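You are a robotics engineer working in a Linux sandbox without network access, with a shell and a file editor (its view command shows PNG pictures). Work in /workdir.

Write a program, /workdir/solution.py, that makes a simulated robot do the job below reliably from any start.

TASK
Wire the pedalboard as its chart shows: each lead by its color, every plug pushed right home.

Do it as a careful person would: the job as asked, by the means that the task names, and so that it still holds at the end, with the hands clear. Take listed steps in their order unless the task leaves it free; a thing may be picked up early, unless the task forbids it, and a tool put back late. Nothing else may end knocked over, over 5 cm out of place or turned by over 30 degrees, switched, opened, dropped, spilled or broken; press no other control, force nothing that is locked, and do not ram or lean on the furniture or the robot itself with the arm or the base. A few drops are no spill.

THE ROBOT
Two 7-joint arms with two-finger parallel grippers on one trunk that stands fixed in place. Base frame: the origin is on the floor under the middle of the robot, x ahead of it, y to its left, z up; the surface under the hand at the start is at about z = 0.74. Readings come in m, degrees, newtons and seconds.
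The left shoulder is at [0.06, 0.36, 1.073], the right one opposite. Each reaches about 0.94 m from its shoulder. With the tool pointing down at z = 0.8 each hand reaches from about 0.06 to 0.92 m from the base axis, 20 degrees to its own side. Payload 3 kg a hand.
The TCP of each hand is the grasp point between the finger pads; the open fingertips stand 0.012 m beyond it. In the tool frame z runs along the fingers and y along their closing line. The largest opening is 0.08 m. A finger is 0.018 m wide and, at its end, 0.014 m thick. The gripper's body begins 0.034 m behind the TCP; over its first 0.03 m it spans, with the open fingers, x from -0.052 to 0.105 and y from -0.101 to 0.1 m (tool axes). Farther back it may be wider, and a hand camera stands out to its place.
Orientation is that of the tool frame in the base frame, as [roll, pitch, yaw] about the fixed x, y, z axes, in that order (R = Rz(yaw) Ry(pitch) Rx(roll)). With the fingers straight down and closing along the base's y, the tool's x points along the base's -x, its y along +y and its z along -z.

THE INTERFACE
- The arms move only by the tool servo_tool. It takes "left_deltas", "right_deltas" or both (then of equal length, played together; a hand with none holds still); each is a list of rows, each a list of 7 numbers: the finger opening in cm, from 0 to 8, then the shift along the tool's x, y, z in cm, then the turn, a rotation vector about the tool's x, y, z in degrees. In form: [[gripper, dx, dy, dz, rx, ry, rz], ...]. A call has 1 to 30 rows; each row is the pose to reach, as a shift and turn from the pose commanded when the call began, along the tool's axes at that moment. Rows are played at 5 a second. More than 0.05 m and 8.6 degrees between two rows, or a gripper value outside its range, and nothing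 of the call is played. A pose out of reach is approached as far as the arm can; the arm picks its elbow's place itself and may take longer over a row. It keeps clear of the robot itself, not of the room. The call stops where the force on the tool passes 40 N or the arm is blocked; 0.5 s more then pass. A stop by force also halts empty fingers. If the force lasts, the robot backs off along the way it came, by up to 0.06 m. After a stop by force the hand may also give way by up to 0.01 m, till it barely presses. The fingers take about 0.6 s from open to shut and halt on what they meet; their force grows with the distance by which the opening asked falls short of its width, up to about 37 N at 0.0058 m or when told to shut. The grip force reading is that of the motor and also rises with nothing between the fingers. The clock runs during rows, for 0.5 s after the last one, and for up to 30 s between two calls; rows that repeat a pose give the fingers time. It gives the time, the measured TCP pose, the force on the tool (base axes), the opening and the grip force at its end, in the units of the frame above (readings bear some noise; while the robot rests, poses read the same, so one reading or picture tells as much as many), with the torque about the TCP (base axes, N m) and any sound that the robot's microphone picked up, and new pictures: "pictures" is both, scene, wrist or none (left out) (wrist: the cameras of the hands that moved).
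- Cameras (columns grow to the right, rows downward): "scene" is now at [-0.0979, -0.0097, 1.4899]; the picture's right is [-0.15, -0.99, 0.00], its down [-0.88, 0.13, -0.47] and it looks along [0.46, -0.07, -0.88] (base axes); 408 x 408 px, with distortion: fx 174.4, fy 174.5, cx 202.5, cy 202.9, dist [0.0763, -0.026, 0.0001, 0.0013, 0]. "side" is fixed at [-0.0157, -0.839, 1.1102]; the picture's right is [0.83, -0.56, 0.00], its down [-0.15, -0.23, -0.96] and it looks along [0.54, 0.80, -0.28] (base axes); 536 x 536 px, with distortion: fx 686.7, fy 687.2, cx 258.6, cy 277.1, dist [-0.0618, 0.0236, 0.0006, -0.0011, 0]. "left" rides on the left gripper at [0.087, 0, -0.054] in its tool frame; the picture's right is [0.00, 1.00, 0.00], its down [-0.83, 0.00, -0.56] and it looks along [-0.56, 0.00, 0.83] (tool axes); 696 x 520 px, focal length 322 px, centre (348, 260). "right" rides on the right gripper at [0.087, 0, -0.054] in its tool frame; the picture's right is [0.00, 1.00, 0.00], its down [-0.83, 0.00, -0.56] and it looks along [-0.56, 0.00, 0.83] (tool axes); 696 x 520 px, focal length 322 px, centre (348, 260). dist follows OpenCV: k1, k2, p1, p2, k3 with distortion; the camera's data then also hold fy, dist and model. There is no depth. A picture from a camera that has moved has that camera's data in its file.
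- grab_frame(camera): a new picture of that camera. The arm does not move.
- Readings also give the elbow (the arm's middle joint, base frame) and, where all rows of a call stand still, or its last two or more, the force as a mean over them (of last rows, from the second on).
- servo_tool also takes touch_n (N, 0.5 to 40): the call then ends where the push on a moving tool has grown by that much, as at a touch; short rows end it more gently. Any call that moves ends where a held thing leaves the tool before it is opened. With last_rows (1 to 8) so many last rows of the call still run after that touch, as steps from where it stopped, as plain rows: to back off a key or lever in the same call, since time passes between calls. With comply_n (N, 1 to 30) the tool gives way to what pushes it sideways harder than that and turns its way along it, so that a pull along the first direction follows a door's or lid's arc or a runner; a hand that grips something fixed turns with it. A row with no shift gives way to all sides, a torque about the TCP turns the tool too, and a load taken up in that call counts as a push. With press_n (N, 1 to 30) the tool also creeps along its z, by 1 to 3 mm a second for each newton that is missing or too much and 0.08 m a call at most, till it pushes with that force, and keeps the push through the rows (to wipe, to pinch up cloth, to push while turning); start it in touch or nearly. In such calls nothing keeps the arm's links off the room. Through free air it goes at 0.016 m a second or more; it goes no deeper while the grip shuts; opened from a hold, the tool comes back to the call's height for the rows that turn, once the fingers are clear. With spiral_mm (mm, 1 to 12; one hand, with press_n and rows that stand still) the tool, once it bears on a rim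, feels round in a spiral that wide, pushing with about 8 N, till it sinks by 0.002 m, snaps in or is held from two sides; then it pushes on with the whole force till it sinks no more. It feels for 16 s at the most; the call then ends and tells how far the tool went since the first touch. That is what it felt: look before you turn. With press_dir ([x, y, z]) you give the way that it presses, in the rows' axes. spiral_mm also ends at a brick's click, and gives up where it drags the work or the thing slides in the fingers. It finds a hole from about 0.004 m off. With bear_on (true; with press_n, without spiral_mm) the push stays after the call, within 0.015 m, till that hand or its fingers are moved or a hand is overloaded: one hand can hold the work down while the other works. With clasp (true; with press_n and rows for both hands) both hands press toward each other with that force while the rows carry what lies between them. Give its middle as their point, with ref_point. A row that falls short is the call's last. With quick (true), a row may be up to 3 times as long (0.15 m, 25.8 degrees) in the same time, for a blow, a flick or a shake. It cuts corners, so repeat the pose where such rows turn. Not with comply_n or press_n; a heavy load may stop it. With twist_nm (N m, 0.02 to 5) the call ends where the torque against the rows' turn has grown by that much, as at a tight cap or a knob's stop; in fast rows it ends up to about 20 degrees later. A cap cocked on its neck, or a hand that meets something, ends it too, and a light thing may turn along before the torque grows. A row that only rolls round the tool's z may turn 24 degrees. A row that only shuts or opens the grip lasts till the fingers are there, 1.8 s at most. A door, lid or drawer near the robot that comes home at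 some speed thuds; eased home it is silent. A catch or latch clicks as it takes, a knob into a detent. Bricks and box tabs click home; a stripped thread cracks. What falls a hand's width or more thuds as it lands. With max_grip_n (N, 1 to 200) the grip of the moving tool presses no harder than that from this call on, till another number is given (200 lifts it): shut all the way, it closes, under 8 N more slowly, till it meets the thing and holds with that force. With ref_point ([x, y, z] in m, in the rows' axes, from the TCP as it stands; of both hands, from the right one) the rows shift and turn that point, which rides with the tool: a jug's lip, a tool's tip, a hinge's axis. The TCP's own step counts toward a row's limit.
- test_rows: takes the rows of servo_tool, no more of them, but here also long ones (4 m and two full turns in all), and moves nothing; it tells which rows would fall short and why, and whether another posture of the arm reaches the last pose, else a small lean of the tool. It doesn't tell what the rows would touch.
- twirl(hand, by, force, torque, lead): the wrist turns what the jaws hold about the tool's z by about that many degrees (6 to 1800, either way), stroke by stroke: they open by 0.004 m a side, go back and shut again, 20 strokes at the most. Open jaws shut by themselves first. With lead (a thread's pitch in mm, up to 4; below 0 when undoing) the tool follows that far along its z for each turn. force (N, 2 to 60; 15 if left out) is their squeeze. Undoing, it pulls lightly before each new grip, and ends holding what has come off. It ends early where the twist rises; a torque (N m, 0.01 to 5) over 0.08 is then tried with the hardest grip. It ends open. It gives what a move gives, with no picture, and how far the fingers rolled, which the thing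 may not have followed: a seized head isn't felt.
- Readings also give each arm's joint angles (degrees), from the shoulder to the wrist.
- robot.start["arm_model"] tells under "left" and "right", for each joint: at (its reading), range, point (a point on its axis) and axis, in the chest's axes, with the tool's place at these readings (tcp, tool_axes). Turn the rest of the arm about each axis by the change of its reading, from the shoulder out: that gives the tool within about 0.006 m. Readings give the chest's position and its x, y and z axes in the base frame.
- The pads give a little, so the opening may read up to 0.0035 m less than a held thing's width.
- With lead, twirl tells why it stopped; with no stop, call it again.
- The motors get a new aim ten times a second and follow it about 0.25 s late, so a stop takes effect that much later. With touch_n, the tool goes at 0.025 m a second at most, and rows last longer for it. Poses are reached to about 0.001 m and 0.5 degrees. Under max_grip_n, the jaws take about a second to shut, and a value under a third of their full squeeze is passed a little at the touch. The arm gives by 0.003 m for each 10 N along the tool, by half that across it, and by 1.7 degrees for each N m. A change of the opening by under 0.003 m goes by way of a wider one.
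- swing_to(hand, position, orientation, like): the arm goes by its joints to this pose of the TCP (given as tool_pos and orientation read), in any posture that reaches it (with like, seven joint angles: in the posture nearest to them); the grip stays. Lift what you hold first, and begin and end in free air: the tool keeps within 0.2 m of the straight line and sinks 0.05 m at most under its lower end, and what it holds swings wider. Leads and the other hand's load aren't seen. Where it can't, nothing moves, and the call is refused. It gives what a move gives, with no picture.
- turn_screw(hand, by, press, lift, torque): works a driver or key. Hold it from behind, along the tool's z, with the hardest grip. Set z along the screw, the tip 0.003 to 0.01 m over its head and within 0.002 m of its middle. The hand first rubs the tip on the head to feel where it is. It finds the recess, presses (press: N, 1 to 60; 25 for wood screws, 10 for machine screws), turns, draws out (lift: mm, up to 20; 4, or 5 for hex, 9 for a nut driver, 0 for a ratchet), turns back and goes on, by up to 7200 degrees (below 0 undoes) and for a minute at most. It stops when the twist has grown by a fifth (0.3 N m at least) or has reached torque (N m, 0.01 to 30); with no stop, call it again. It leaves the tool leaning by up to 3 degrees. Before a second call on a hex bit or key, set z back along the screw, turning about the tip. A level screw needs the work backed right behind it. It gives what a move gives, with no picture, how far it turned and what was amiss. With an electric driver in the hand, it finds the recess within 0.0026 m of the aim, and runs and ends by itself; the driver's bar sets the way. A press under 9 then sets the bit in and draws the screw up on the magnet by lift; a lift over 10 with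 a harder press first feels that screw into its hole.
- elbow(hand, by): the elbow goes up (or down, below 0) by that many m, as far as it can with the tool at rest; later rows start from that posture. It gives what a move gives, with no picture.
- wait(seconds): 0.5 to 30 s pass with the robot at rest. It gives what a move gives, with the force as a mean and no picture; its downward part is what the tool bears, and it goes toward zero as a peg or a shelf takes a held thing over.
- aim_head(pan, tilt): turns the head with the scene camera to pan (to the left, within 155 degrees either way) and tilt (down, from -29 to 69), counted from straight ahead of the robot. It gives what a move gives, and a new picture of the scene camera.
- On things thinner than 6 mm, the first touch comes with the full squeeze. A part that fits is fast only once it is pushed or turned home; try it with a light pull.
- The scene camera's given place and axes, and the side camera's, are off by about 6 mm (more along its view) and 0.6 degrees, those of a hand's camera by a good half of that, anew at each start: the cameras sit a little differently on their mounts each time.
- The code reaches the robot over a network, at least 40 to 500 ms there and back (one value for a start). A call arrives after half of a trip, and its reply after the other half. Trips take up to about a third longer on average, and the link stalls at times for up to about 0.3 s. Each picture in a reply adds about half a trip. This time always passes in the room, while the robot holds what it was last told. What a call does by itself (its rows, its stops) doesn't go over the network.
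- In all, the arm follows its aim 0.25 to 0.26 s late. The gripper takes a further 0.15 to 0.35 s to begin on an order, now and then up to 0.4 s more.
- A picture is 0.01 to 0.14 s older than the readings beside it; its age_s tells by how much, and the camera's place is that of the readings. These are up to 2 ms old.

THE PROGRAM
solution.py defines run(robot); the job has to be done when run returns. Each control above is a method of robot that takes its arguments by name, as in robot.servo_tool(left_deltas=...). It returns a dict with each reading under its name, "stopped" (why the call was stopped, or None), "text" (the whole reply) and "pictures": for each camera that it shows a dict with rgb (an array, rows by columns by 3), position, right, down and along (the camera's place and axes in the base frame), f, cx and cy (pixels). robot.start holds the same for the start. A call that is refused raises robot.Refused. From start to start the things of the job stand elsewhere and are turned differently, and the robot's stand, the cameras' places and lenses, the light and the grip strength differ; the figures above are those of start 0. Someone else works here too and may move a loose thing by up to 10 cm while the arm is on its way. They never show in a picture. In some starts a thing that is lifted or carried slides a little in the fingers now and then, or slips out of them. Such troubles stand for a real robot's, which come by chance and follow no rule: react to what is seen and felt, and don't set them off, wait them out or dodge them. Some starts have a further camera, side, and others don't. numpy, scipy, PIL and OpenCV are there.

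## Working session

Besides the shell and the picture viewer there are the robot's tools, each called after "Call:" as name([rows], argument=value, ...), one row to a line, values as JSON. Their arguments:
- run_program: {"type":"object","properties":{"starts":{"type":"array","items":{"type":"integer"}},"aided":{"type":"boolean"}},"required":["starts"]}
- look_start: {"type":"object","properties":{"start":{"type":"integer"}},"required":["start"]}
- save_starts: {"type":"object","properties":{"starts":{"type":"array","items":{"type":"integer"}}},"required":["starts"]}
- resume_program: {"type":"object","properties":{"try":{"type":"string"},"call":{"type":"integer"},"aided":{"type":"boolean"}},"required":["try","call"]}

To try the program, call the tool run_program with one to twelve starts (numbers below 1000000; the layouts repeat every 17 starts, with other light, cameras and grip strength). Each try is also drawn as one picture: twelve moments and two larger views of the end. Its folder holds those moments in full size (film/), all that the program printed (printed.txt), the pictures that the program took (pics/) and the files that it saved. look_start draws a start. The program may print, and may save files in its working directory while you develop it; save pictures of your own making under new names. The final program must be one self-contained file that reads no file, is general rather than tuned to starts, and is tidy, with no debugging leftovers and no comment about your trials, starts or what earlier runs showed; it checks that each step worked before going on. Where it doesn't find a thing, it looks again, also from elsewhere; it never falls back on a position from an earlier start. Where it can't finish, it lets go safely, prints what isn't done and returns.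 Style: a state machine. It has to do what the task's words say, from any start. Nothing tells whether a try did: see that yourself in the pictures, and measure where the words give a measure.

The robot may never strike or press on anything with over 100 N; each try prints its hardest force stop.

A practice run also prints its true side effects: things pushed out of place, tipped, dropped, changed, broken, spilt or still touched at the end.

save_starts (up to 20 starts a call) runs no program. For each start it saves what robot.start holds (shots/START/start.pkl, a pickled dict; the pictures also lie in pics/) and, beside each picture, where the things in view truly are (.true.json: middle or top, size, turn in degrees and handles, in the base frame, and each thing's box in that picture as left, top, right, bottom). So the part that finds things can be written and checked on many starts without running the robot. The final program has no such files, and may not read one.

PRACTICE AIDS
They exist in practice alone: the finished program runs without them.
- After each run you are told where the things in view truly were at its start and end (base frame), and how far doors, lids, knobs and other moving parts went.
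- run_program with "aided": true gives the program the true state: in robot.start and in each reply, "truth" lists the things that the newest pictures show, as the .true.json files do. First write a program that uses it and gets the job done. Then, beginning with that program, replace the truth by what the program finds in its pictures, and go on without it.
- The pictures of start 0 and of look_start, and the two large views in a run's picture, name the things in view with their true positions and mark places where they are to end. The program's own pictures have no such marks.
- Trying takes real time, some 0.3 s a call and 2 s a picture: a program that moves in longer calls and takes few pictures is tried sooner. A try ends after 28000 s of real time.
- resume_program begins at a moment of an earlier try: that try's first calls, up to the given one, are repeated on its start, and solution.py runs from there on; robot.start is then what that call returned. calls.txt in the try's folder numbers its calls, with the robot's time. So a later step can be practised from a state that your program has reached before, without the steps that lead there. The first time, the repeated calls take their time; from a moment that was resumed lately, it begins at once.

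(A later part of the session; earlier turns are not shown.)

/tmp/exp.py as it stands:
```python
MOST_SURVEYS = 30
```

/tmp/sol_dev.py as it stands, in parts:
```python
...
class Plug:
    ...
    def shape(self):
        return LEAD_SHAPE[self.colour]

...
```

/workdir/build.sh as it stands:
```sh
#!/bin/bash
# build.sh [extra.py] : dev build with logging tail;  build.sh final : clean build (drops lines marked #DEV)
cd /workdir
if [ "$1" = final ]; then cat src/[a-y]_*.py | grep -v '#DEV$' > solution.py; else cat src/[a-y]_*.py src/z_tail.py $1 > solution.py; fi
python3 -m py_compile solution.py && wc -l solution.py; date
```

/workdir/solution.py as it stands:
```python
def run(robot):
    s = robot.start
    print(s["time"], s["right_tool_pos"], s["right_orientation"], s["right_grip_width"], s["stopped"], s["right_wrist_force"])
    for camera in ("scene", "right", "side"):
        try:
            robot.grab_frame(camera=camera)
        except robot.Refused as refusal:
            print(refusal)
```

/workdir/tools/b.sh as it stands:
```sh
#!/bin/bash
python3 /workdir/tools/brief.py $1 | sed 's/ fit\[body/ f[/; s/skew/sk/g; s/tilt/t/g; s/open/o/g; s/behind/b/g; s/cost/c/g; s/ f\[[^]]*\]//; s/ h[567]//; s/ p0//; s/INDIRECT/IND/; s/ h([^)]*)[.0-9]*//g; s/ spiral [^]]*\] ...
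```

```bash
cd /workdir && python3 - <<'E'
import cv2,glob,numpy as np
rows=[]
for r in ('036','037'):
    ims=[cv2.imread(f) for f in sorted(glob.glob(f'/workdir/runs/{r}_start148/pics/*.png'))[-3:]]
    rows.append(np.hstack([cv2.resize(i,(i.shape[1]*400//i.shape[0],400)) for i in ims]))
f=cv2.imread('/workdir/runs/033_start148/film.png')
cr=[cv2.resize(f[y+60:y+150,x+110:x+210],None,fx=4.4,fy=4.4,interpolation=cv2.INTER_CUBIC) for x,y in ((640,200),(960,200),(0,400))]
z=np.hstack(cr); z=np.pad(z,((0,0),(0,max(0,rows[0].shape[1]-z.shape[1])),(0,0)))[:,:rows[0].shape[1]]
cv2.imwrite('/workdir/view/a.png',np.vstack(rows+[z]))
E
sed -n '160,345p' runs/033_start148/calls.txt | awk '{printf "%s:%s%s ", $1,$2,substr($4,2,1)}'
```

```text
160:539.7w 161:541.5e 162:547.8w 163:549.9w 164:551.1e 165:553.6e 166:556.9e 167:559.5e 168:560.5e 169:561.4e 170:562.4e 171:565.4e 172:566.2e 173:568.6e 174:572.9e 175:588.9e 176:591.4e 177:594.5e 178:595.4e 179:596.4e 180:597.4e 181:599.6e 182:602.2e 183:603.1e 184:604.1e 185:605.1e 186:606.1e 187:607.9e 188:612.7e 189:614.8w 190:617.5w 191:619.3e 192:624.8w 193:626.7w 194:627.9e 195:630.2e 196:633.7e 197:636.1e 198:639.1e 199:641.9e 200:646.0e 201:653.5e 202:656.0e 203:658.5e 204:659.5e 205:660.5e 206:661.5e 207:663.6e 208:666.3e 209:667.2e 210:668.2e 211:669.9e 212:674.6e 213:676.4w 214:679.1w 215:681.9e 216:688.5w 217:690.6w 218:691.8e 219:694.2e 220:696.5e 221:699.2e 222:700.2e 223:703.2e 224:705.8e 225:710.0e 226:734.6e 227:758.9e 228:762.9e 229:765.4e 230:767.6e 231:768.6e 232:769.6e 233:770.6e 234:772.8e 235:775.4e 236:776.4e 237:777.4e 238:778.3e 239:779.3e 240:781.1e 241:785.9e 242:787.7w 243:790.4w 244:792.1e 245:797.3w 246:799.1w 247:800.3e 248:802.6e 249:805.6e 250:808.2e 251:811.1e 252:811.9e 253:814.7e 254:819.0e 255:826.0e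 256:828.5e 257:831.2e 258:832.2e 259:833.2e 260:834.2e 261:836.4e 262:839.0e 263:840.1e 264:841.1e 265:842.0e 266:843.0e 267:844.6e 268:849.5e 269:851.2w 270:853.9w 271:855.7e 272:862.3w 273:864.2w 274:865.4e 275:867.6e 276:870.4e 277:873.0e 278:874.1e 279:875.1e 280:876.1e 281:879.1e 282:882.2e 283:886.5e 284:899.2e 285:911.3e 286:913.9e 287:916.2e 288:917.2e 289:918.2e 290:919.2e 291:922.5e 292:925.9e 293:926.9e 294:927.9e 295:928.9e 296:930.7e 297:935.6e 298:937.4w 299:940.7w 300:943.5e 301:948.8w 302:951.4w 303:952.6e 304:955.1e 305:958.0e 306:960.5e 307:961.5e 308:964.6e 309:967.5e 310:971.7e 311:979.3e 312:981.9e 313:984.4e 314:985.5e 315:986.5e 316:987.5e 317:990.9e 318:994.5e 319:995.5e 320:996.5e 321:998.2e 322:1003.1e 323:1005.2w 324:1008.5w 325:1010.3e 326:1013.0w 327:1014.1w 328:1015.3e 329:1018.8w 330:1020.0w 331:1022.0e 332:1025.0w 333:1026.9w 334:1028.1e 335:1030.8w 336:1031.7w 337:1032.9e 338:1035.7w 339:1037.7w 340:1038.9e 341:1041.8w 342:1043.7w 343:1045.7e 344:1050.6w 345:1053.2w 
```

View /workdir/view/a.png

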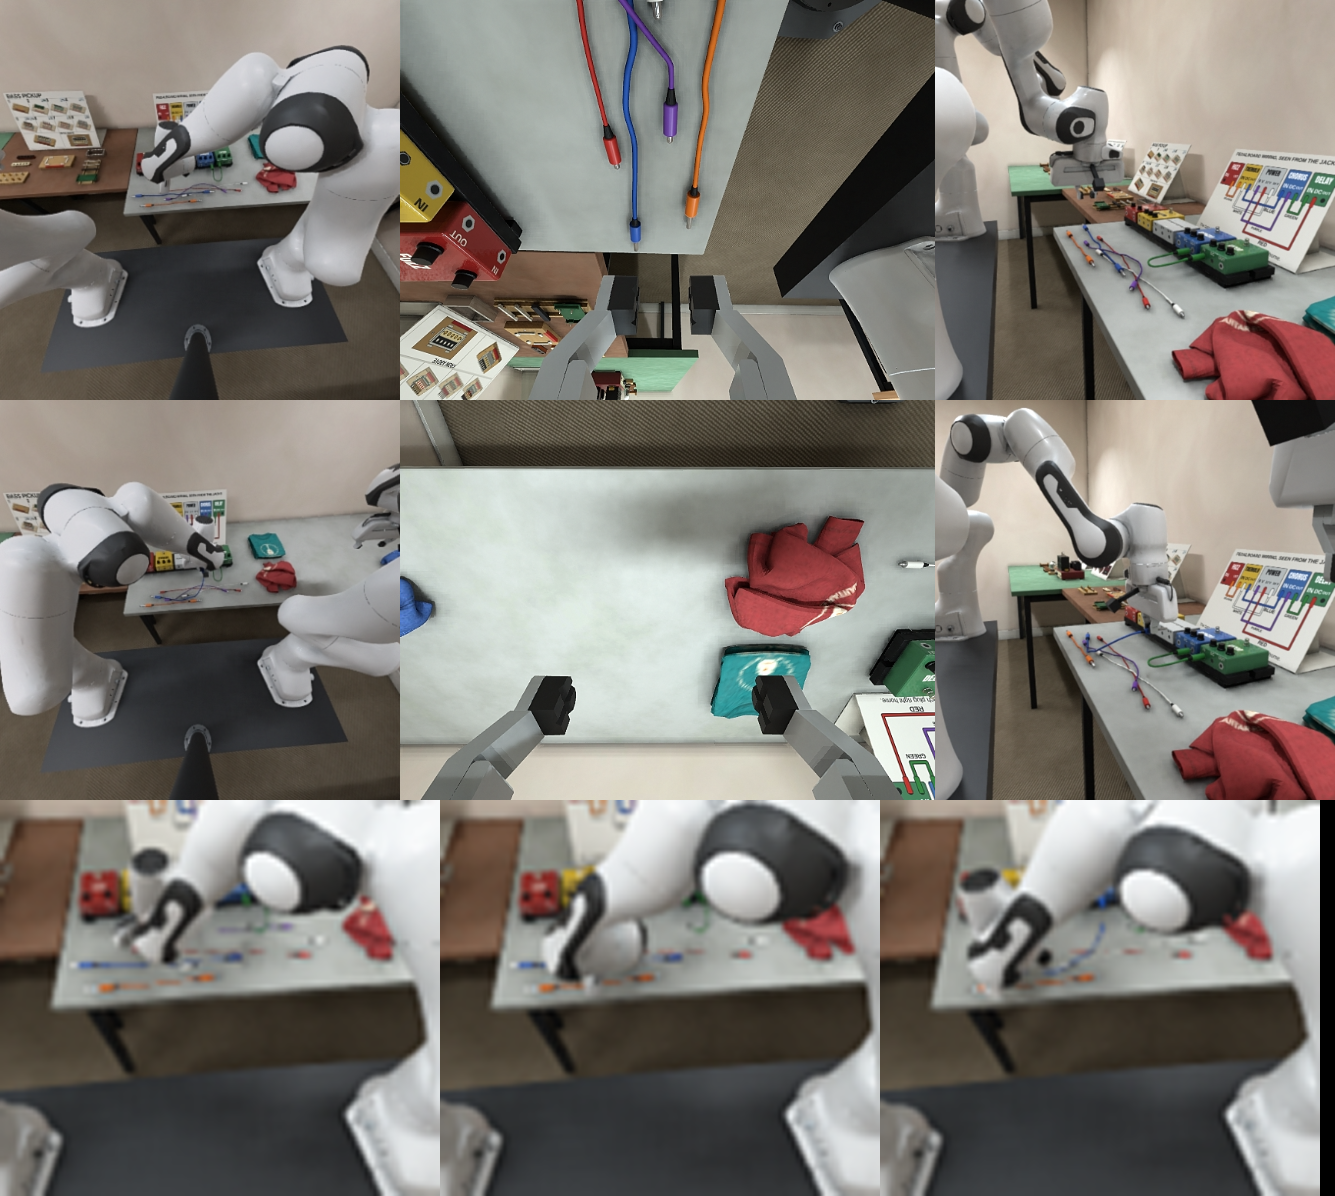

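```bash
cd /workdir && ls runs/036_start148/film | tr '\n' ' '; python3 - <<'E'
import cv2,numpy as np
def crop(r,x,y):
    f=cv2.imread(f'/workdir/runs/{r}_start148/film.png')[y+70:y+130,x+115:x+205]
    h=cv2.cvtColor(f,cv2.COLOR_BGR2LAB).astype(np.float32); h[...,1:]=(h[...,1:]-128)*2.5+128
    return cv2.resize(cv2.cvtColor(np.clip(h,0,255).astype(np.uint8),cv2.COLOR_LAB2BGR),None,fx=8,fy=8,interpolation=cv2.INTER_CUBIC)
cv2.imwrite('/workdir/view/a.png',np.vstack([np.hstack([crop('033',960,200),crop('035',960,400)]),np.hstack([crop('033',640,200),crop('033',0,400)])]))
E
```

```text
00_341s.png 01_341s.png 02_369s.png 03_369s.png 04_369s.png 05_389s.png 06_389s.png 07_396s.png 08_396s.png 09_396s.png 10_396s.png 11_396s.png 
```

View /workdir/view/a.png

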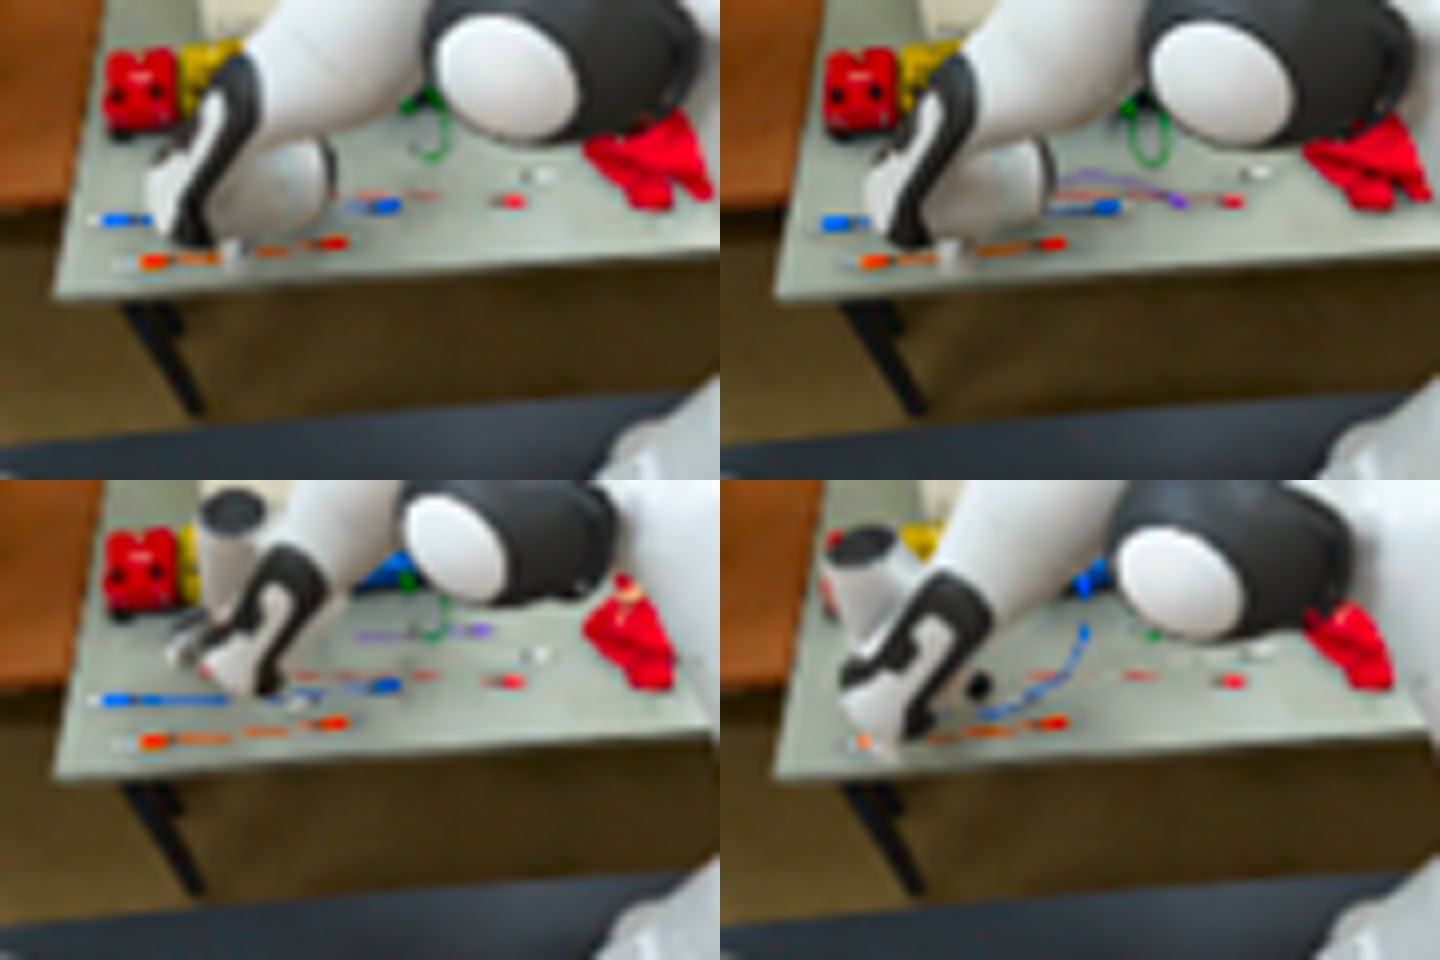

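```bash
cd /workdir && ./build.sh /tmp/exp.py; grep -h -o -E "(shut|conveyed (True|False)|lifted (True|False)) -?[01]\.[0-9]" runs/0*/log.txt | awk '{print $NF}' | sort -n | uniq -c | tr '\n' ';'
```

```text
2297 solution.py
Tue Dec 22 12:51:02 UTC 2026
     12 0.0;      3 0.1;      1 0.2;      1 0.3;      3 1.5;      8 1.8;      2 1.9;
```

Call:
run_program(starts=[148,168])

```text
start 148: the program ran to its end; ended at 1018 s after 352 calls; force stops 0; side effects: none; picture: runs/038_start148/film.png
truly, at the start (base frame, m): orange lead middle [0.386, 0.096, 0.744]; orange plug middle [0.381, 0.221, 0.747], turned 3.0 degrees; orange plug middle [0.39, -0.028, 0.747], turned -179.0 degrees; white lead middle [0.465, -0.141, 0.744]; white plug middle [0.43, 0.026, 0.745], turned -173.0 degrees; white plug middle [0.484, -0.31, 0.745], turned -2.0 degrees; blue lead middle [0.446, 0.087, 0.744]; blue plug middle [0.452, 0.276, 0.747], turned 173.0 degrees; blue plug middle [0.438, -0.102, 0.747], turned -11.0 degrees; red lead middle [0.468, -0.061, 0.743]; red plug middle [0.49, 0.144, 0.745], turned 171.0 degrees; red plug middle [0.438, -0.264, 0.745], turned -8.0 degrees; green lead middle [0.522, 0.117, 0.744]; green plug middle [0.523, 0.242, 0.747], turned 180.0 degrees; green plug middle [0.518, -0.007, 0.747], turned -3.0 degrees; purple lead middle [0.532, -0.068, 0.743]
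truly, at the end (base frame, m): orange lead middle [0.511, 0.177, 0.78]; orange plug middle [0.586, 0.205, 0.786], turned -87.0 degrees; orange plug middle [0.588, 0.16, 0.786], turned -90.0 degrees; white lead middle [0.502, 0.046, 0.773]; white plug middle [0.583, 0.129, 0.786], turned 91.0 degrees; white plug middle [0.591, -0.027, 0.786], turned -139.0 degrees; blue lead middle [0.499, 0.006, 0.77]; blue plug middle [0.592, 0.098, 0.786], turned -85.0 degrees; blue plug middle [0.601, -0.075, 0.786], turned 119.0 degrees; red lead middle [0.503, -0.105, 0.763]; red plug middle [0.589, 0.011, 0.786], turned -86.0 degrees; red plug middle [0.601, -0.214, 0.786], turned -94.0 degrees; green lead middle [0.529, -0.162, 0.784]; green plug middle [0.604, -0.137, 0.786], turned 92.0 degrees; green plug middle [0.607, -0.182, 0.786], turned 93.0 degrees; purple lead middle [0.511, -0.032, 0.762]
The pedalboard is wired as its chart shows.

start 168: the program ran to its end; ended at 1128 s after 380 calls; force stops 0; side effects: none; picture: runs/038_start168/film.png
truly, at the start (base frame, m): orange lead middle [0.36, 0.169, 0.744]; orange plug middle [0.364, 0.294, 0.747], turned -1.0 degrees; orange plug middle [0.354, 0.045, 0.747], turned 177.0 degrees; white lead middle [0.378, -0.017, 0.743]; white plug middle [0.385, 0.154, 0.745], turned 177.0 degrees; white plug middle [0.373, -0.189, 0.745], turned -1.0 degrees; blue lead middle [0.407, 0.105, 0.743]; blue plug middle [0.407, 0.295, 0.747], turned 148.0 degrees; blue plug middle [0.407, -0.084, 0.747], turned 129.0 degrees; red lead middle [0.441, 0.119, 0.743]; red plug middle [0.44, 0.325, 0.745], turned 179.0 degrees; red plug middle [0.443, -0.087, 0.745], turned 2.0 degrees; green lead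 middle [0.468, 0.192, 0.744]; green plug middle [0.476, 0.317, 0.747], turned 176.0 degrees; green plug middle [0.462, 0.068, 0.747], turned -2.0 degrees; purple lead middle [0.492, -0.029, 0.743]
truly, at the end (base frame, m): orange lead middle [0.459, 0.218, 0.779]; orange plug middle [0.535, 0.197, 0.786], turned 88.0 degrees; orange plug middle [0.535, 0.242, 0.786], turned -93.0 degrees; white lead middle [0.446, 0.085, 0.768]; white plug middle [0.53, 0.009, 0.786], turned -90.0 degrees; white plug middle [0.528, 0.165, 0.786], turned -88.0 degrees; blue lead middle [0.44, 0.045, 0.767]; blue plug middle [0.537, -0.039, 0.786], turned -63.0 degrees; blue plug middle [0.536, 0.134, 0.786], turned 92.0 degrees; red lead middle [0.438, -0.066, 0.761]; red plug middle [0.529, 0.047, 0.786], turned 90.0 degrees; red plug middle [0.531, -0.177, 0.786], turned -91.0 degrees; green lead middle [0.462, -0.121, 0.778]; green plug middle [0.538, -0.147, 0.786], turned 89.0 degrees; green plug middle [0.538, -0.101, 0.786], turned 90.0 degrees; purple lead middle [0.449, 0.008, 0.763]
The pedalboard is wired as its chart shows.
```

```bash
cd /workdir && tools/b.sh 038_start148 200; grep -n -A22 -m1 ">> .* purple" runs/038_start148/log.txt | cut -c1-200; cat src/e_held.py; grep -n -A8 "def length_on_pads" src/*.py
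```

```text
##### 038_start148
 55: L green 10 IND (d66 y224 yaw87 s1.00) [rake sk0 t24 o0 b43 z16 c4.5] cable 0.83 [-0.5 0. 0.] RAKE
 104: L green 11 (d116 y-5 yaw-86 s1.00) [sk0 z17 c1.5] shut 12.4 P31/14*
 184: R green 10 (d154 y-53 yaw95 s1.00) [sk0 z17 c1.5] down True [1.1 0.2 3.] [-0.1 -0.4 3.7] shut 12.5 P31/15*
 247: R purple 5 (d63 y98 yaw87 s1.00) [sk64 z14 c2.8] shut 10.1 P10/20*
 357: L purple 9 (d193 y-213 yaw-99 s1.00) [sk0 z14 c0.6] shut 9.9 sp snap P9/18
 426: L blue 8 (d171 y-101 yaw-99 s1.00) [sk0 z17 c1.5] shut 12.2 P31/19*
 498: R blue 4 (d170 y164 yaw77 s1.00) [sk0 z14 c0.0] shut 12.3 P30/13*
 564: R white 3 (d171 y30 yaw100 s1.00) [sk0 z14 c0.0] shut 9.8 P10/21*
 638: L white 7 (d163 y-110 yaw-70 s0.98) [sk0 z17 c2.5] shut 10.0 P10/19*
 702: R red 12 (d180 y-263 yaw-92 s1.00) [sk0 z14 c0.0] shut 9.9 P10/21*
 817: R red 6 (d139 y115 yaw88 s1.00) [sk0 z14 c0.7] shut 9.9 P10/19*
 seats{6: 1.8} 881: R orange 1 (d211 y213 yaw90 s1.00) [sk0 z14 c0.0] shut 12.4 P31/15*
 seats{6: 1.8} 946: L orange 2 (d219 y113 yaw-140 s1.00) [sk0 z14 c0.0] shut 12.7 P31/14*
 seats{6: 2.0} end 1018
90:  >> right purple 5 True (d63 y98 h6 yaw87 p0 s1.00) [body skew64 tilt4 open68 behind-3 z14 cost2.8]
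91-== measure_plug t=262
92-   fit (d63 y97 h6 yaw87 p0 s1.00) [body skew58 tilt14 open62 behind-2 z16 cost2.7]
93-== take t=266
94-   down False [-0.3 -0.3  0.3] [ 0.4  0.3 -0.3]
95-   shut 10.1 [  2.9   0.   11.2 -14. ] [-0.  -0.   0.2]
96-== lift t=286
97-   lifted True 10.1 over 0.00 [ 0.2  0.1 -0.3]
98-   hold [  3.3   0.1  10.8 -14.3] 0.80
99-== carry t=290
100-   via [-160.  -220.   378.8] tail [-205.7 -201.6] -124 c2.6 low [-58.1  38. ] 0
101-   conveyed True 10.1 [ 0.2  0.  -1. ]
102-== line_up t=332
103-   jacks [[2, 3, 7, 8]] 0.19 [-0.2  0.9 -0.1] -0.01
104-   hold [  2.3   0.2  10.3 -14.6] 0.77
105-== enter t=335
106-   push 8.0 [4.2 0.1 0.2] [-6.8 -1.8  0. ]  False
107-== push_home t=339
108-   push 30.0 [ 9.5  0.4 -0. ] [-20.5  -2.5   2.9] snap False
109-== release t=344
110-== withdraw t=346
111-   risen True over 0.00
112-== survey t=350


# ---------------------------------------------------------------- the plug in the fingers

GAMMA = 2.2
HOLD_SPREAD = np.array([0.002, 0.0005, 0.0015, 3.0])
WIDER = np.array([0.0, 0.0008, 0.0])


def hold_frame(holds):
    """The centre and axis, in the tool frame, of plugs held as (ahead, aside, deep, pitch)."""
    ahead, aside, deep, pitch = np.moveaxis(np.asarray(holds), -1, 0)
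    pitch = np.radians(pitch)
    return np.stack([-ahead, aside, deep], -1), np.stack([-np.cos(pitch), 0 * pitch, -np.sin(pitch)], -1)


def hold_pixels(view, holds, marks):
    """Pixels of marks on held plugs: (along the axis, radius, angle from the side that faces the camera)."""
    centre, axis = hold_frame(holds)
    across = unit(np.cross(axis, centre - view.camera.place))
    facing = np.cross(axis, across)
    along, radius, angle = np.array(marks).T[..., None]
    spokes = np.cos(np.radians(angle)) * facing[..., None, :] + np.sin(np.radians(angle)) * across[..., None, :]
    return view.project(view.tcp + (centre[..., None, :] + along * axis[..., None, :] + radius * spokes) @ view.axes.T)


def plug_edges(shape):
    """Marks on a held plug's edges, and for each whether the lead's colour lies inside or outside it."""
    half = shape.body / 2
    edges = [(-half, shape.cone_radius, angle, -1) for angle in np.linspace(-85, 85, 11)]
    edges += [(-half - shape.cone, shape.cable_radius, angle, 1) for angle in np.linspace(-70, 70, 7)]
    for side in (-1, 1):
        edges += [(half - shape.rounding, shape.radius, side * angle, 1) for angle in (32, 42, 52, 62, 72)]
        edges += [(1.2 * shape.rounding - half, shape.radius, side * angle, 1) for angle in (85, 95, 105, 115)]
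        edges += [(-half - share * shape.cone, (1 - share) * shape.cone_radius + share * (shape.cable_radius + 0.00075), side * 92, 0)
                  for share in (0.45, 0.6, 0.75, 0.9)]
    return np.array(edges)[:, :3], np.array(edges)[:, 3]


def rough_hold(view, colour, expected):
    """The hold, on a coarse grid, whose edges part the lead's colour from the rest best."""
    marks, inside = plug_edges(LEAD_SHAPE[colour])
    share = cv2.GaussianBlur(near_share(view.image, colour), (0, 0), 1.2)
    holds = grid(np.arange(-0.016, 0.0201, 0.001), [0.0], np.arange(-0.008, 0.0171, 0.001),
                 expected[3] + np.arange(-30.0, 31.0, 3.0)).reshape(-1, 4)
    inner, outer = (lookup(share, hold_pixels(view, holds, marks[inside != 0] + side * WIDER)) for side in (-1, 1))
    scores = ((inner - outer) * inside[inside != 0]).mean(1)
    return holds[(scores - 0.006 * np.linalg.norm((holds - expected) / HOLD_SPREAD, axis=1)).argmax()]


def measure_hold(view, colour, expected):
    """How the plug sits in the fingers, and the share of its edges that show where they then should."""
    marks, _ = plug_edges(LEAD_SHAPE[colour])
    light = view.image ** GAMMA
    hold = rough_hold(view, colour, expected)
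    for reach in (3.0, 2.0, 1.5, 1.5):
        pixels = hold_pixels(view, hold, marks)
        normals = unit(hold_pixels(view, hold, marks + WIDER) - pixels)
        offsets = np.arange(-reach, reach + 0.01, 0.1)
        outer, inner = (lookup(light, pixels[:, None] + (offsets + gap)[:, None] * normals[:, None]) for gap in (0.8, -0.8))
        peak = np.linalg.norm(outer - inner, axis=-1).argmax(1)
        step = np.linalg.norm(outer ** (1 / GAMMA) - inner ** (1 / GAMMA), axis=-1)[np.arange(len(peak)), peak]
        weights = ramp(step, 0.03, 0.15) * (peak > 0) * (peak < len(offsets) - 1)
        edges = pixels + offsets[peak, None] * normals

        def misses(x):
            off = ((hold_pixels(view, expected + x * HOLD_SPREAD, marks) - edges) * normals).sum(1)
            return np.r_[weights * off / 0.3, x]

        fit = least_squares(misses, (hold - expected) / HOLD_SPREAD, loss="soft_l1")
        hold = expected + fit.x * HOLD_SPREAD
    return hold, float((np.abs(fit.fun[:-4]) < 2.5 * weights).mean())


def near_share(image, colour):
    """Like colour_share, but also for white where it stands against the dark pads."""
    if colour == "white":
        return ramp(image.min(-1), 0.2, 0.45) * ramp(np.ptp(image, axis=-1), 0.3, 0.2)
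    return colour_share(image, colour)


def over_pads(view, but=None):
    """How much of either dark finger pad is hidden by cables, other than that of the colour `but`."""
    outline = np.r_[grid(np.linspace(-0.001, 0.009, 12), [-0.0075])[:, 0], grid([0.009], np.linspace(-0.007, 0.003, 12))[:, 0]]
    hidden = []
    for side in (-1, 1):
        points = [[(x, side * (view.opening / 2 + y), z) for x, z in outline] for y in np.linspace(0.003, 0.006, 4)]
        image = lookup(view.image, view.project(view.tcp + np.array(points) @ view.axes.T))
        shares = [colour_share(image, colour) for colour in LEAD_SHAPE if colour not in (but, "white")]
        hidden.append(float(np.maximum.reduce(shares).mean()))
    return max(hidden)


def draped(view, colour, hold):
    """True if another lead's cable lies on the held plug."""
    shape = LEAD_SHAPE[colour]
    marks = grid(np.linspace(-shape.body / 2, shape.body / 2 - 0.003, 24), [shape.radius], np.linspace(-50.0, 50.0, 11))
    image = lookup(view.image, hold_pixels(view, hold, marks.reshape(-1, 3))[None])
    return any(colour_share(image, other).mean() > 0.08 for other in LEAD_SHAPE if other not in (colour, "white"))


def pinched_colour(view):
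    """The colour of the cable that comes out between the shut pads."""
    points = grid([0.0095], np.linspace(-0.005, 0.005, 21), np.linspace(0.007, 0.014, 8))[0]
    image = lookup(view.image, view.project(view.tcp + points @ view.axes.T))
    shares = {colour: 0.17 if colour == "white" else colour_share(image, colour).mean() for colour in LEAD_SHAPE}
    dev("   pinched", {colour: round(float(share), 2) for colour, share in shares.items() if share > 0.01})  #DEV
    return max(shares, key=shares.get)


def length_on_pads(shape, hold):
    """How much of the held plug's body lies between the pads."""
    centre, axis = hold_frame(hold)
    x, _, z = (centre + np.outer(np.arange(-shape.body / 2, shape.body / 2, 0.0005), axis)).T
    return 0.0005 * np.sum((np.abs(x) < 0.009) & (z < 0.0126))
src/e_held.py:111:def length_on_pads(shape, hold):
src/e_held.py-112-    """How much of the held plug's body lies between the pads."""
src/e_held.py-113-    centre, axis = hold_frame(hold)
src/e_held.py-114-    x, _, z = (centre + np.outer(np.arange(-shape.body / 2, shape.body / 2, 0.0005), axis)).T
src/e_held.py-115-    return 0.0005 * np.sum((np.abs(x) < 0.009) & (z < 0.0126))
```

```bash
cd /workdir && for f in $(grep -l "== give_up_jack" runs/02[4-9]_*/log.txt runs/03*/log.txt); do echo "# $f"; grep -B7 -A5 "== give_up_jack" $f | grep -E "via|conveyed|hold|place|draped|failed" | cut -c1-130; done; grep -l "floor" runs/*/printed.txt
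```

```text
# runs/024_start51/log.txt
   hold [  3.6  -0.7  10.7 -24.1] 0.32
   via [-67.4 -82.1  95. ] tail [-186.1  -59. ] 113 c5.7 low [ -75.4 -138. ] -7
   conveyed True 12.3 [ 0.3  0.  -0.4]
   hold [ 26.3   0.    7.7 -11.3] 0.45
   !! move failed in move give_up_jack None {'right': array([ 21.9,  -0.7, -12.6,   0. ,  -0.1,  -0.1])} {'right': array([ 86.,  3
   place [-130.   15.] 90.0 2.7
   !! move failed in move convey None {'right': array([ -14.3, -204.8,  -12.6,  -89.9,    0. ,   -0.1])} {'right': array([ 86.,  3
   conveyed False 12.3 [ 0.5 -0.3 -0.2]
# runs/024_start69/log.txt
   hold [ 2.1  0.1 12.1 -3.1] 0.95
   conveyed True 10.0 [ 0.   0.1 -0.8]
   hold [ 2.4  0.1 12.3 -0.5] 0.93
   place [-100.   90.] 10.0 1.3
   conveyed True 10.0 [-1.1  0.1 -0.9]
   hold [ 0.7 -0.1  7.9 -1.2] 1.00
   place [-150. -240.] -90.0 0.9
   conveyed True 9.7 [ 0.   0.3 -0.6]
# runs/024_start70/log.txt
   hold [ -8.    0.   11.9 -15.4] 0.57
   conveyed True 10.0 [-0.1 -0.2 -0.3]
   hold [ -6.3   0.1  16.7 -16.7] 0.45
   place [-190. -105.] -70.0 1.7
   conveyed True 10.0 [ 0.6 -0.1  0.5]
# runs/024_start74/log.txt
   hold [ 10.8   0.1  15.  -22.2] 0.43
   via [-160.  -148.2  265.8] tail [-209.2  -80.4] 127 c9.4 low [-160. -284.] -90
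   conveyed True 12.2 [ 0.2 -0.2  0. ]
   hold [ 25.5   0.1   6.4 -11.9] 0.36
   place [-150. -195.] -90.0 0.8
   via [-140.   -56.1  265.8] tail [-140.8   26.4] 94 c2.9 low [-140.  -191.9] -90
   conveyed True 12.2 [-1.  -0.1 -0.6]
   hold [ 1.5  0.1 12.  -3.4] 0.91
   conveyed True 10.0 [ 1.   0.  -0.2]
   hold [ 2.4  0.1 12.3 -2.2] 0.95
   place [-120.   60.] 30.0 0.8
   conveyed True 9.9 [-0.6  1.1 -0.4]
# runs/026_start73/log.txt
   hold [  7.3  -0.2  15.4 -27.2] 0.48
   via [-63.  -26.2  95. ] tail [-186.2  -59. ] 112 c3.9 low [-120. -200.] -14
   conveyed True 12.4 [ 0.7 -0.2 -1.3]
   hold [ 22.9  -0.    8.2 -11.6] 0.55
   place [-150. -210.] -90.0 1.2
   via [-140.  -141.3  265.8] tail [-143.2   30.5] 90 c4.2 low [-140.  -277.1] -90
   conveyed True 12.1 [ 0.2  0.3 -0.2]
# runs/026_start83/log.txt
   hold [11.1 -0.2  6.9 -1.1] 0.59
   conveyed True 12.7 [ 0.1  0.2 -0.8]
   hold [ 3.7  0.1  2.3 -4.1] 0.36
   place [-100. -195.] -10.0 2.5
   conveyed True 12.7 [ 0.6 -0.3 -0.4]
   via [-140.   148.8  395.8] tail [-159.3  199. ] 96 c6.5 low [-140. -117.] -90
   conveyed False 12.8 [ 0.7  3.5 -5.3]
   conveyed True 12.8 [ 0.  -1.   0.4]
   hold [  0.7   0.1  18.1 -10.6] 0.23
   place [-140. -285.] -90.0 1.9
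   via [-120.   -16.2  395.8] tail [-120.    59.4] 94 c3.6 low [-120. -282.] -90
   conveyed False 12.9 [ 1.7  2.4 -5.7]
# runs/027_start100/log.txt
   hold [  1.3   0.   11.2 -14.2] 0.89
   via [-100.    58.8  395.8] tail [-187.   154.9] 98 c5.4 low [-100. -207.] -90
   conveyed True 12.1 [ 0.7 -0.6 -0.9]
   hold [  3.1   0.   14.5 -11.6] 0.68
   place [-150. -285.] -90.0 1.9
   via [-120.   -16.1  395.8] tail [-120.1   58.6] 92 c5.8 low [-120.  -281.9] -90
   conveyed True 12.1 [-0.3  0.  -0.7]
# runs/027_start101/log.txt
   hold [ 5.5 -0.2  6.5  9.5] 0.80
   conveyed True 10.2 [-0.1 -0.3 -0.8]
   hold [ 5.2 -0.2  6.6 12.2] 0.84
   place [-110.  105.] 30.0 1.0
   conveyed True 10.2 [0.8 0.4 0.6]
# runs/028_start104/log.txt
   hold [  5.7   0.1  14.1 -23.5] 0.57
   via [ -85.  -280.   448.8] tail [-140. -280.] -116 c2.4 low [-60.5   0. ] 0
   conveyed True 9.8 [-0.9  0.1 -0.3]
   hold [  8.3   0.1  15.9 -22.7] 0.68
   place [-160. -240.] -90.0 2.2
   via [ -60.  -340.   448.8] tail [ -24.3 -244.4] -42 c12.0 low [-160.  -231.7] -90
   conveyed True 9.8 [ 0.2 -1.2 -0.6]
# runs/028_start106/log.txt
   hold [-8.  -0.3  9.1 -0.5] 0.80
   conveyed True 12.1 [ 0.7 -0.3 -0.1]
   hold [-8.  -0.4  9.1 -0.5] 0.84
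   place [-130.  -45.] 50.0 1.3
   conveyed True 12.1 [ 0.5 -1.4 -1. ]
   hold [ -4.8  -0.1   8.6 -16. ] 0.73
   via [-85.  170.  448.8] tail [-135.8  114.7] 99 c2.1 low [ -54.8 -225. ] 0
   conveyed True 10.0 [ 0.3 -0.2  0.3]
   hold [ -5.5  -0.2   8.2 -16.1] 0.89
   place [-160. -225.] -90.0 1.0
   via [-185.   -40.   448.8] tail [-185.   15.] 108 c5.6 low [-160.  -230.5] -90
   conveyed True 10.0 [ 0.5 -0.2 -0.3]
# runs/028_start109/log.txt
   hold [-5.6 -0.4  6.8 -6.3] 0.66
   conveyed True 10.5 [ 0.4  0.1 -0.4]
   hold [-4.9 -0.3  7.5 -6.5] 0.80
   place [-120.   60.] 30.0 0.8
   conveyed True 10.5 [ 0.1  0.4 -0.2]
# runs/028_start111/log.txt
   hold [-7.3  0.1  6.8 -0.6] 0.68
   via [-85.  110.  378.8] tail [-140.  110.] 121 c3.1 low [ -56.2 -118. ] 0
   conveyed True 10.1 [ 1.3  0.  -1. ]
   hold [-7.5  0.   8.  -3.9] 0.86
   place [-140. -255.] -90.0 1.7
   via [-185.    20.   378.8] tail [-181.7   56.8] 104 c3.7 low [-140.  -262.5] -90
   conveyed True 10.1 [0.6 0.6 0.2]
# runs/028_start112/log.txt
   hold [-6.3 -0.   7.5 -3.3] 0.80
   conveyed True 10.2 [0.1 0.3 0.4]
   hold [-6.1  0.   8.1 -4.2] 0.84
   place [-120. -285.] -30.0 0.8
   conveyed True 10.2 [ 0.9 -0.3 -0.3]
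# runs/028_start113/log.txt
   via [-85.  170.  378.8] tail [-138.   150.2] 108 c2.5 low [ -55.4 -118. ] 0
   conveyed True 9.9 [-0.2 -0.1 -0.4]
   hold [ 2.1 -0.   8.6 -3.3] 0.95
   !! draped
   place [-170. -120.] -90.0 1.0
   via [-185.   -40.   378.8] tail [-187.4   27.4] 113 c8.0 low [-170.  -117.9] -90
   conveyed True 9.9 [-0.6 -0.2 -0.1]
# runs/030_start115/log.txt
   hold [ -6.2  -0.1   8.3 -13.6] 0.73
   via [-85.  110.  378.8] tail [-140.  110.] 121 c3.6 low [ -58. -118.] 0
   conveyed True 9.8 [ 0.  -0.4  0.3]
   hold [ -6.8  -0.    8.1 -14.1] 0.77
   place [-170.  120.] 90.0 2.6
   via [-110.   320.   378.8] tail [ -2.4 166.3] 41 c9.7 low [-170.   126.8] 90
   !! move failed in move convey None {'right': array([ 61.6,  63.7, 283.5, -25.8,  -9.9,   0. ])} {'right': array([164., -38., -9
   conveyed False 9.8 [ 0.4 -0.2 -0.3]
# runs/030_start124/log.txt
   hold [ 10.2  -0.1  16.9 -25.7] 0.50
   via [-63.2 -27.6  95. ] tail [-186.3  -59. ] 112 c3.9 low [-120. -200.] -14
   conveyed True 12.3 [-0.6 -0.4 -0.3]
   hold [ 26.    0.    8.4 -15. ] 0.39
   place [-150. -195.] -90.0 0.8
   via [-120.   -26.1  265.8] tail [-126.4   27.6] 85 c3.8 low [-120.  -161.9] -90
   conveyed True 12.3 [ 1.  -0.2  1.4]
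# runs/031_start131/log.txt
   hold [ 1.7  0.1 12.7 -3.1] 0.93
   conveyed True 11.9 [-0.3  0.5  0.1]
   hold [ 2.1 -0.1 12.8 -2.1] 0.93
   place [-100.  -60.] 10.0 1.3
   conveyed True 11.9 [ 0.1 -2.  -1.3]
# runs/032_start139/log.txt
   hold [-14.9  -0.3   6.  -23.1] 0.64
   via [ -85.  -250.   378.8] tail [-138.4 -230.7] -107 c2.1 low [-60.4  38. ] 0
   conveyed True 9.9 [-0.2  0.1 -1.1]
   hold [-16.1  -0.1   5.7 -24.3] 0.61
   place [-160. -105.] -90.0 2.0
   via [ -60.  -340.   378.8] tail [  39.8 -187.6] -41 c10.6 low [-160.  -121.1] -90
   conveyed True 9.9 [ 0.4 -0.1  1.2]
```

```bash
cd /workdir && sed -n '/^class Camera/,/^def /p' src/a_head.py | head -70; cat runs/034_start148/pics/132_right.json | head -c 600; python3 - <<'E'
import re,glob,collections
c=collections.Counter()
for f in glob.glob('/workdir/runs/02[4-9]_*/log.txt')+glob.glob('/workdir/runs/03*/log.txt'):
    pl=collections.Counter(); L=open(f).read().splitlines(); c['tries']+=1
    for i,l in enumerate(L):
        m=re.match(r'  >> (\w+) (\w+) (\d+) .*\[(\w+)',l)
        if m: col=m[2]; kind=m[4]
        if l.startswith('== push_home') and kind!='seated': pl[col]+=1
        m=re.match(r'   place \[(.*?)\] (\S+)',l)
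        if m and pl[col]==0:
            adrift=any(x.startswith('== give_up') for x in L[i-4:i]); c['adrift' if adrift else 'loose']+=1
            print(f.split('/')[-2][1:3],f.split('start')[-1][:-8],col,kind,'ADRIFT' if adrift else '',m[1].split(),m[2],end=' | ')
print(c)
E
```

```text
class Camera:
    """A hand's camera: where it sits in the tool frame, and its colour cast."""

    def __init__(self, picture, tcp, axes):
        self.f = picture["f"]
        self.centre = np.array([picture["cx"], picture["cy"]]) - 0.5
        self.given_place = axes.T @ (np.array(picture["position"]) - tcp)
        given = np.column_stack([picture[key] for key in ("right", "down", "along")])
        self.given_axes = Rotation.from_matrix(axes.T @ given).as_matrix()
        self.white = np.full(3, 160.0, np.float32)
        self.correct(np.zeros(6))

    def correct(self, error):
        self.error = np.array(error)
        self.place = self.given_place + error[:3]
        self.axes = Rotation.from_rotvec(error[3:]).as_matrix() @ self.given_axes


class View:
    """A picture of a hand's camera, with the tool's pose when it was taken."""

    def __init__(self, camera, rgb, tcp, axes, opening):
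        self.camera, self.rgb, self.tcp, self.axes, self.opening = camera, rgb, tcp, axes, opening
        self.free = self.finger_mask()

    @property
    def eye(self):
        return self.tcp + self.axes @ self.camera.place

    @property
    def image(self):
        """Colours relative to that of the table."""
        return self.rgb.astype(np.float32) / self.camera.white

    def project(self, points):
        local = (np.asarray(points) - self.eye) @ (self.axes @ self.camera.axes)
        return self.camera.centre + self.camera.f * local[..., :2] / np.maximum(local[..., 2:], 1e-3)

    def finger_mask(self):
        """1 where the picture shows the room, 0 where the hand's own fingers may be."""
        mask = np.ones(self.rgb.shape[:2], np.uint8)
        margin = 0.0005 if self.camera.error.any() else 0.004
        for side in (-1, 1):
            def slab(inner, outer, z):
                ys = side * (self.opening / 2 + np.array([inner - margin, outer + margin]))
                return grid([-0.0095, 0.0095], ys, [z]).reshape(-1, 3)
            pad = [slab(0.0, 0.015, 0.012 + margin), slab(0.0, 0.015, -0.009 - margin)]
            shank = [slab(0.008, 0.016, -0.008), slab(0.008, 0.030, -0.026), slab(0.006, 0.030, -0.04)]
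            for part in (pad, shank):
                pixels = self.project(self.tcp + np.vstack(part) @ self.axes.T)
                cv2.fillConvexPoly(mask, cv2.convexHull(np.round(pixels).astype(np.int32)), 0)
        return mask

    def sample(self, points, image=None):
        """Colours at a 2-D array of points, and which of these the picture shows."""
        pixels = self.project(points).astype(np.float32)
        return lookup(self.image if image is None else image, pixels), lookup(self.free, pixels) > 0


def lookup(image, pixels):
{"position": [0.4482, 0.0426, 0.8267], "right": [-0.0528, 0.9986, 0.0021], "down": [0.666, 0.0336, 0.7452], "along": [0.7441, 0.0408, -0.6669], "f": 322.4, "cx": 348.0, "cy": 260.0, "age_s": 0.04}28 113 purple body ADRIFT ['-170.', '-120.'] -90.0 | 26 71 purple body  ['-150.', '150.'] 30.0 | 26 71 orange cable  ['-170.', '-60.'] -90.0 | 26 83 green body  ['-130.', '-210.'] -70.0 | 28 107 green body  ['-150.', '-195.'] -90.0 | 28 107 red cable  ['-160.', '-180.'] -90.0 | 27 83 green body  ['-140.', '-210.'] -90.0 | 27 83 orange cable  ['-130.', '225.'] 70.0 | 27 100 green body  ['-130.', '-210.'] -70.0 | 27 100 blue body ADRIFT ['-150.', '-285.'] -90.0 | 24 74 green body ADRIFT ['-150.', '-195.'] -90.0 | 24 74 purple body  ['-120.', '90.'] 70.0 | 26 68 green body  ['-150.', '-225.'] -90.0 | 26 68 green cable  ['-150.', '-270.'] -90.0 | 26 68 green cable  ['-180.', '-255.'] -90.0 | 26 68 green body  ['-140.', '-30.'] 70.0 | 26 68 green body  ['-140.', '15.'] 70.0 | 26 68 green body  ['-140.', '60.'] 70.0 | 26 68 green body  ['-140.', '150.'] 90.0 | 26 68 red body  ['-140.', '120.'] 70.0 | 26 68 red body  ['-140.', '150.'] 70.0 | 26 68 red body  ['-150.', '180.'] 70.0 | 26 68 red body  ['-140.', '210.'] 70.0 | 26 68 red body  ['-150.',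 '240.'] 70.0 | 26 68 red body  ['-140.', '210.'] 70.0 | 26 68 red body  ['-140.', '240.'] 70.0 | 26 68 red body  ['-170.', '240.'] 70.0 | 26 68 red body  ['-130.', '240.'] 70.0 | 26 68 red body  ['-160.', '240.'] 70.0 | 26 68 red body  ['-130.', '240.'] 70.0 | 26 68 red body  ['-160.', '240.'] 70.0 | 26 68 red body  ['-130.', '240.'] 70.0 | 26 68 red body  ['-160.', '240.'] 70.0 | 26 68 red body  ['-130.', '240.'] 70.0 | 26 68 red body  ['-160.', '240.'] 70.0 | 26 68 red body  ['-130.', '240.'] 70.0 | 26 68 red body  ['-160.', '240.'] 70.0 | 26 68 red body  ['-130.', '240.'] 70.0 | 28 111 purple body ADRIFT ['-140.', '-255.'] -90.0 | 24 51 green body ADRIFT ['-130.', '15.'] 90.0 | 24 51 red cable  ['-170.', '-285.'] -70.0 | 24 51 red cable  ['-140.', '90.'] 70.0 | 28 104 red body ADRIFT ['-160.', '-240.'] -90.0 | 26 73 green body ADRIFT ['-150.', '-210.'] -90.0 | 26 73 red body  ['-210.', '300.'] 90.0 | 26 73 red body  ['-220.', '270.'] 90.0 | 28 106 red body ADRIFT ['-160.', '-225.'] -90.0 | 24 81 red cable  ['-140.', '210.'] 90.0 | 24 69 red body ADRIFT ['-150.', '-240.'] -90.0 | 27 85 green body  ['-110.', '-75.'] -70.0 | 26 72 purple body  ['-140.', '120.'] 90.0 | 32 151 green body  ['-130.', '-210.'] -70.0 | 30 124 green body ADRIFT ['-150.', '-195.'] -90.0 | 30 124 red cable  ['-150.', '-165.'] -90.0 | 31 125 red body  ['-110.', '270.'] 30.0 | 31 135 red body  ['-190.', '240.'] 110.0 | 31 135 red body  ['-200.', '270.'] 130.0 | 30 119 green body  ['-110.', '-75.'] -70.0 | 30 119 purple body  ['-130.', '90.'] 70.0 | 31 117 green body  ['-130.', '-210.'] -70.0 | 32 139 purple body ADRIFT ['-160.', '-105.'] -90.0 | 31 138 orange body  ['-170.', '90.'] -70.0 | 30 118 red body  ['-200.', '270.'] 130.0 | 30 118 purple body  ['-190.', '165.'] 90.0 | 30 115 purple body ADRIFT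 ['-170.', '120.'] 90.0 | Counter({'tries': 72, 'loose': 53, 'adrift': 12})
```

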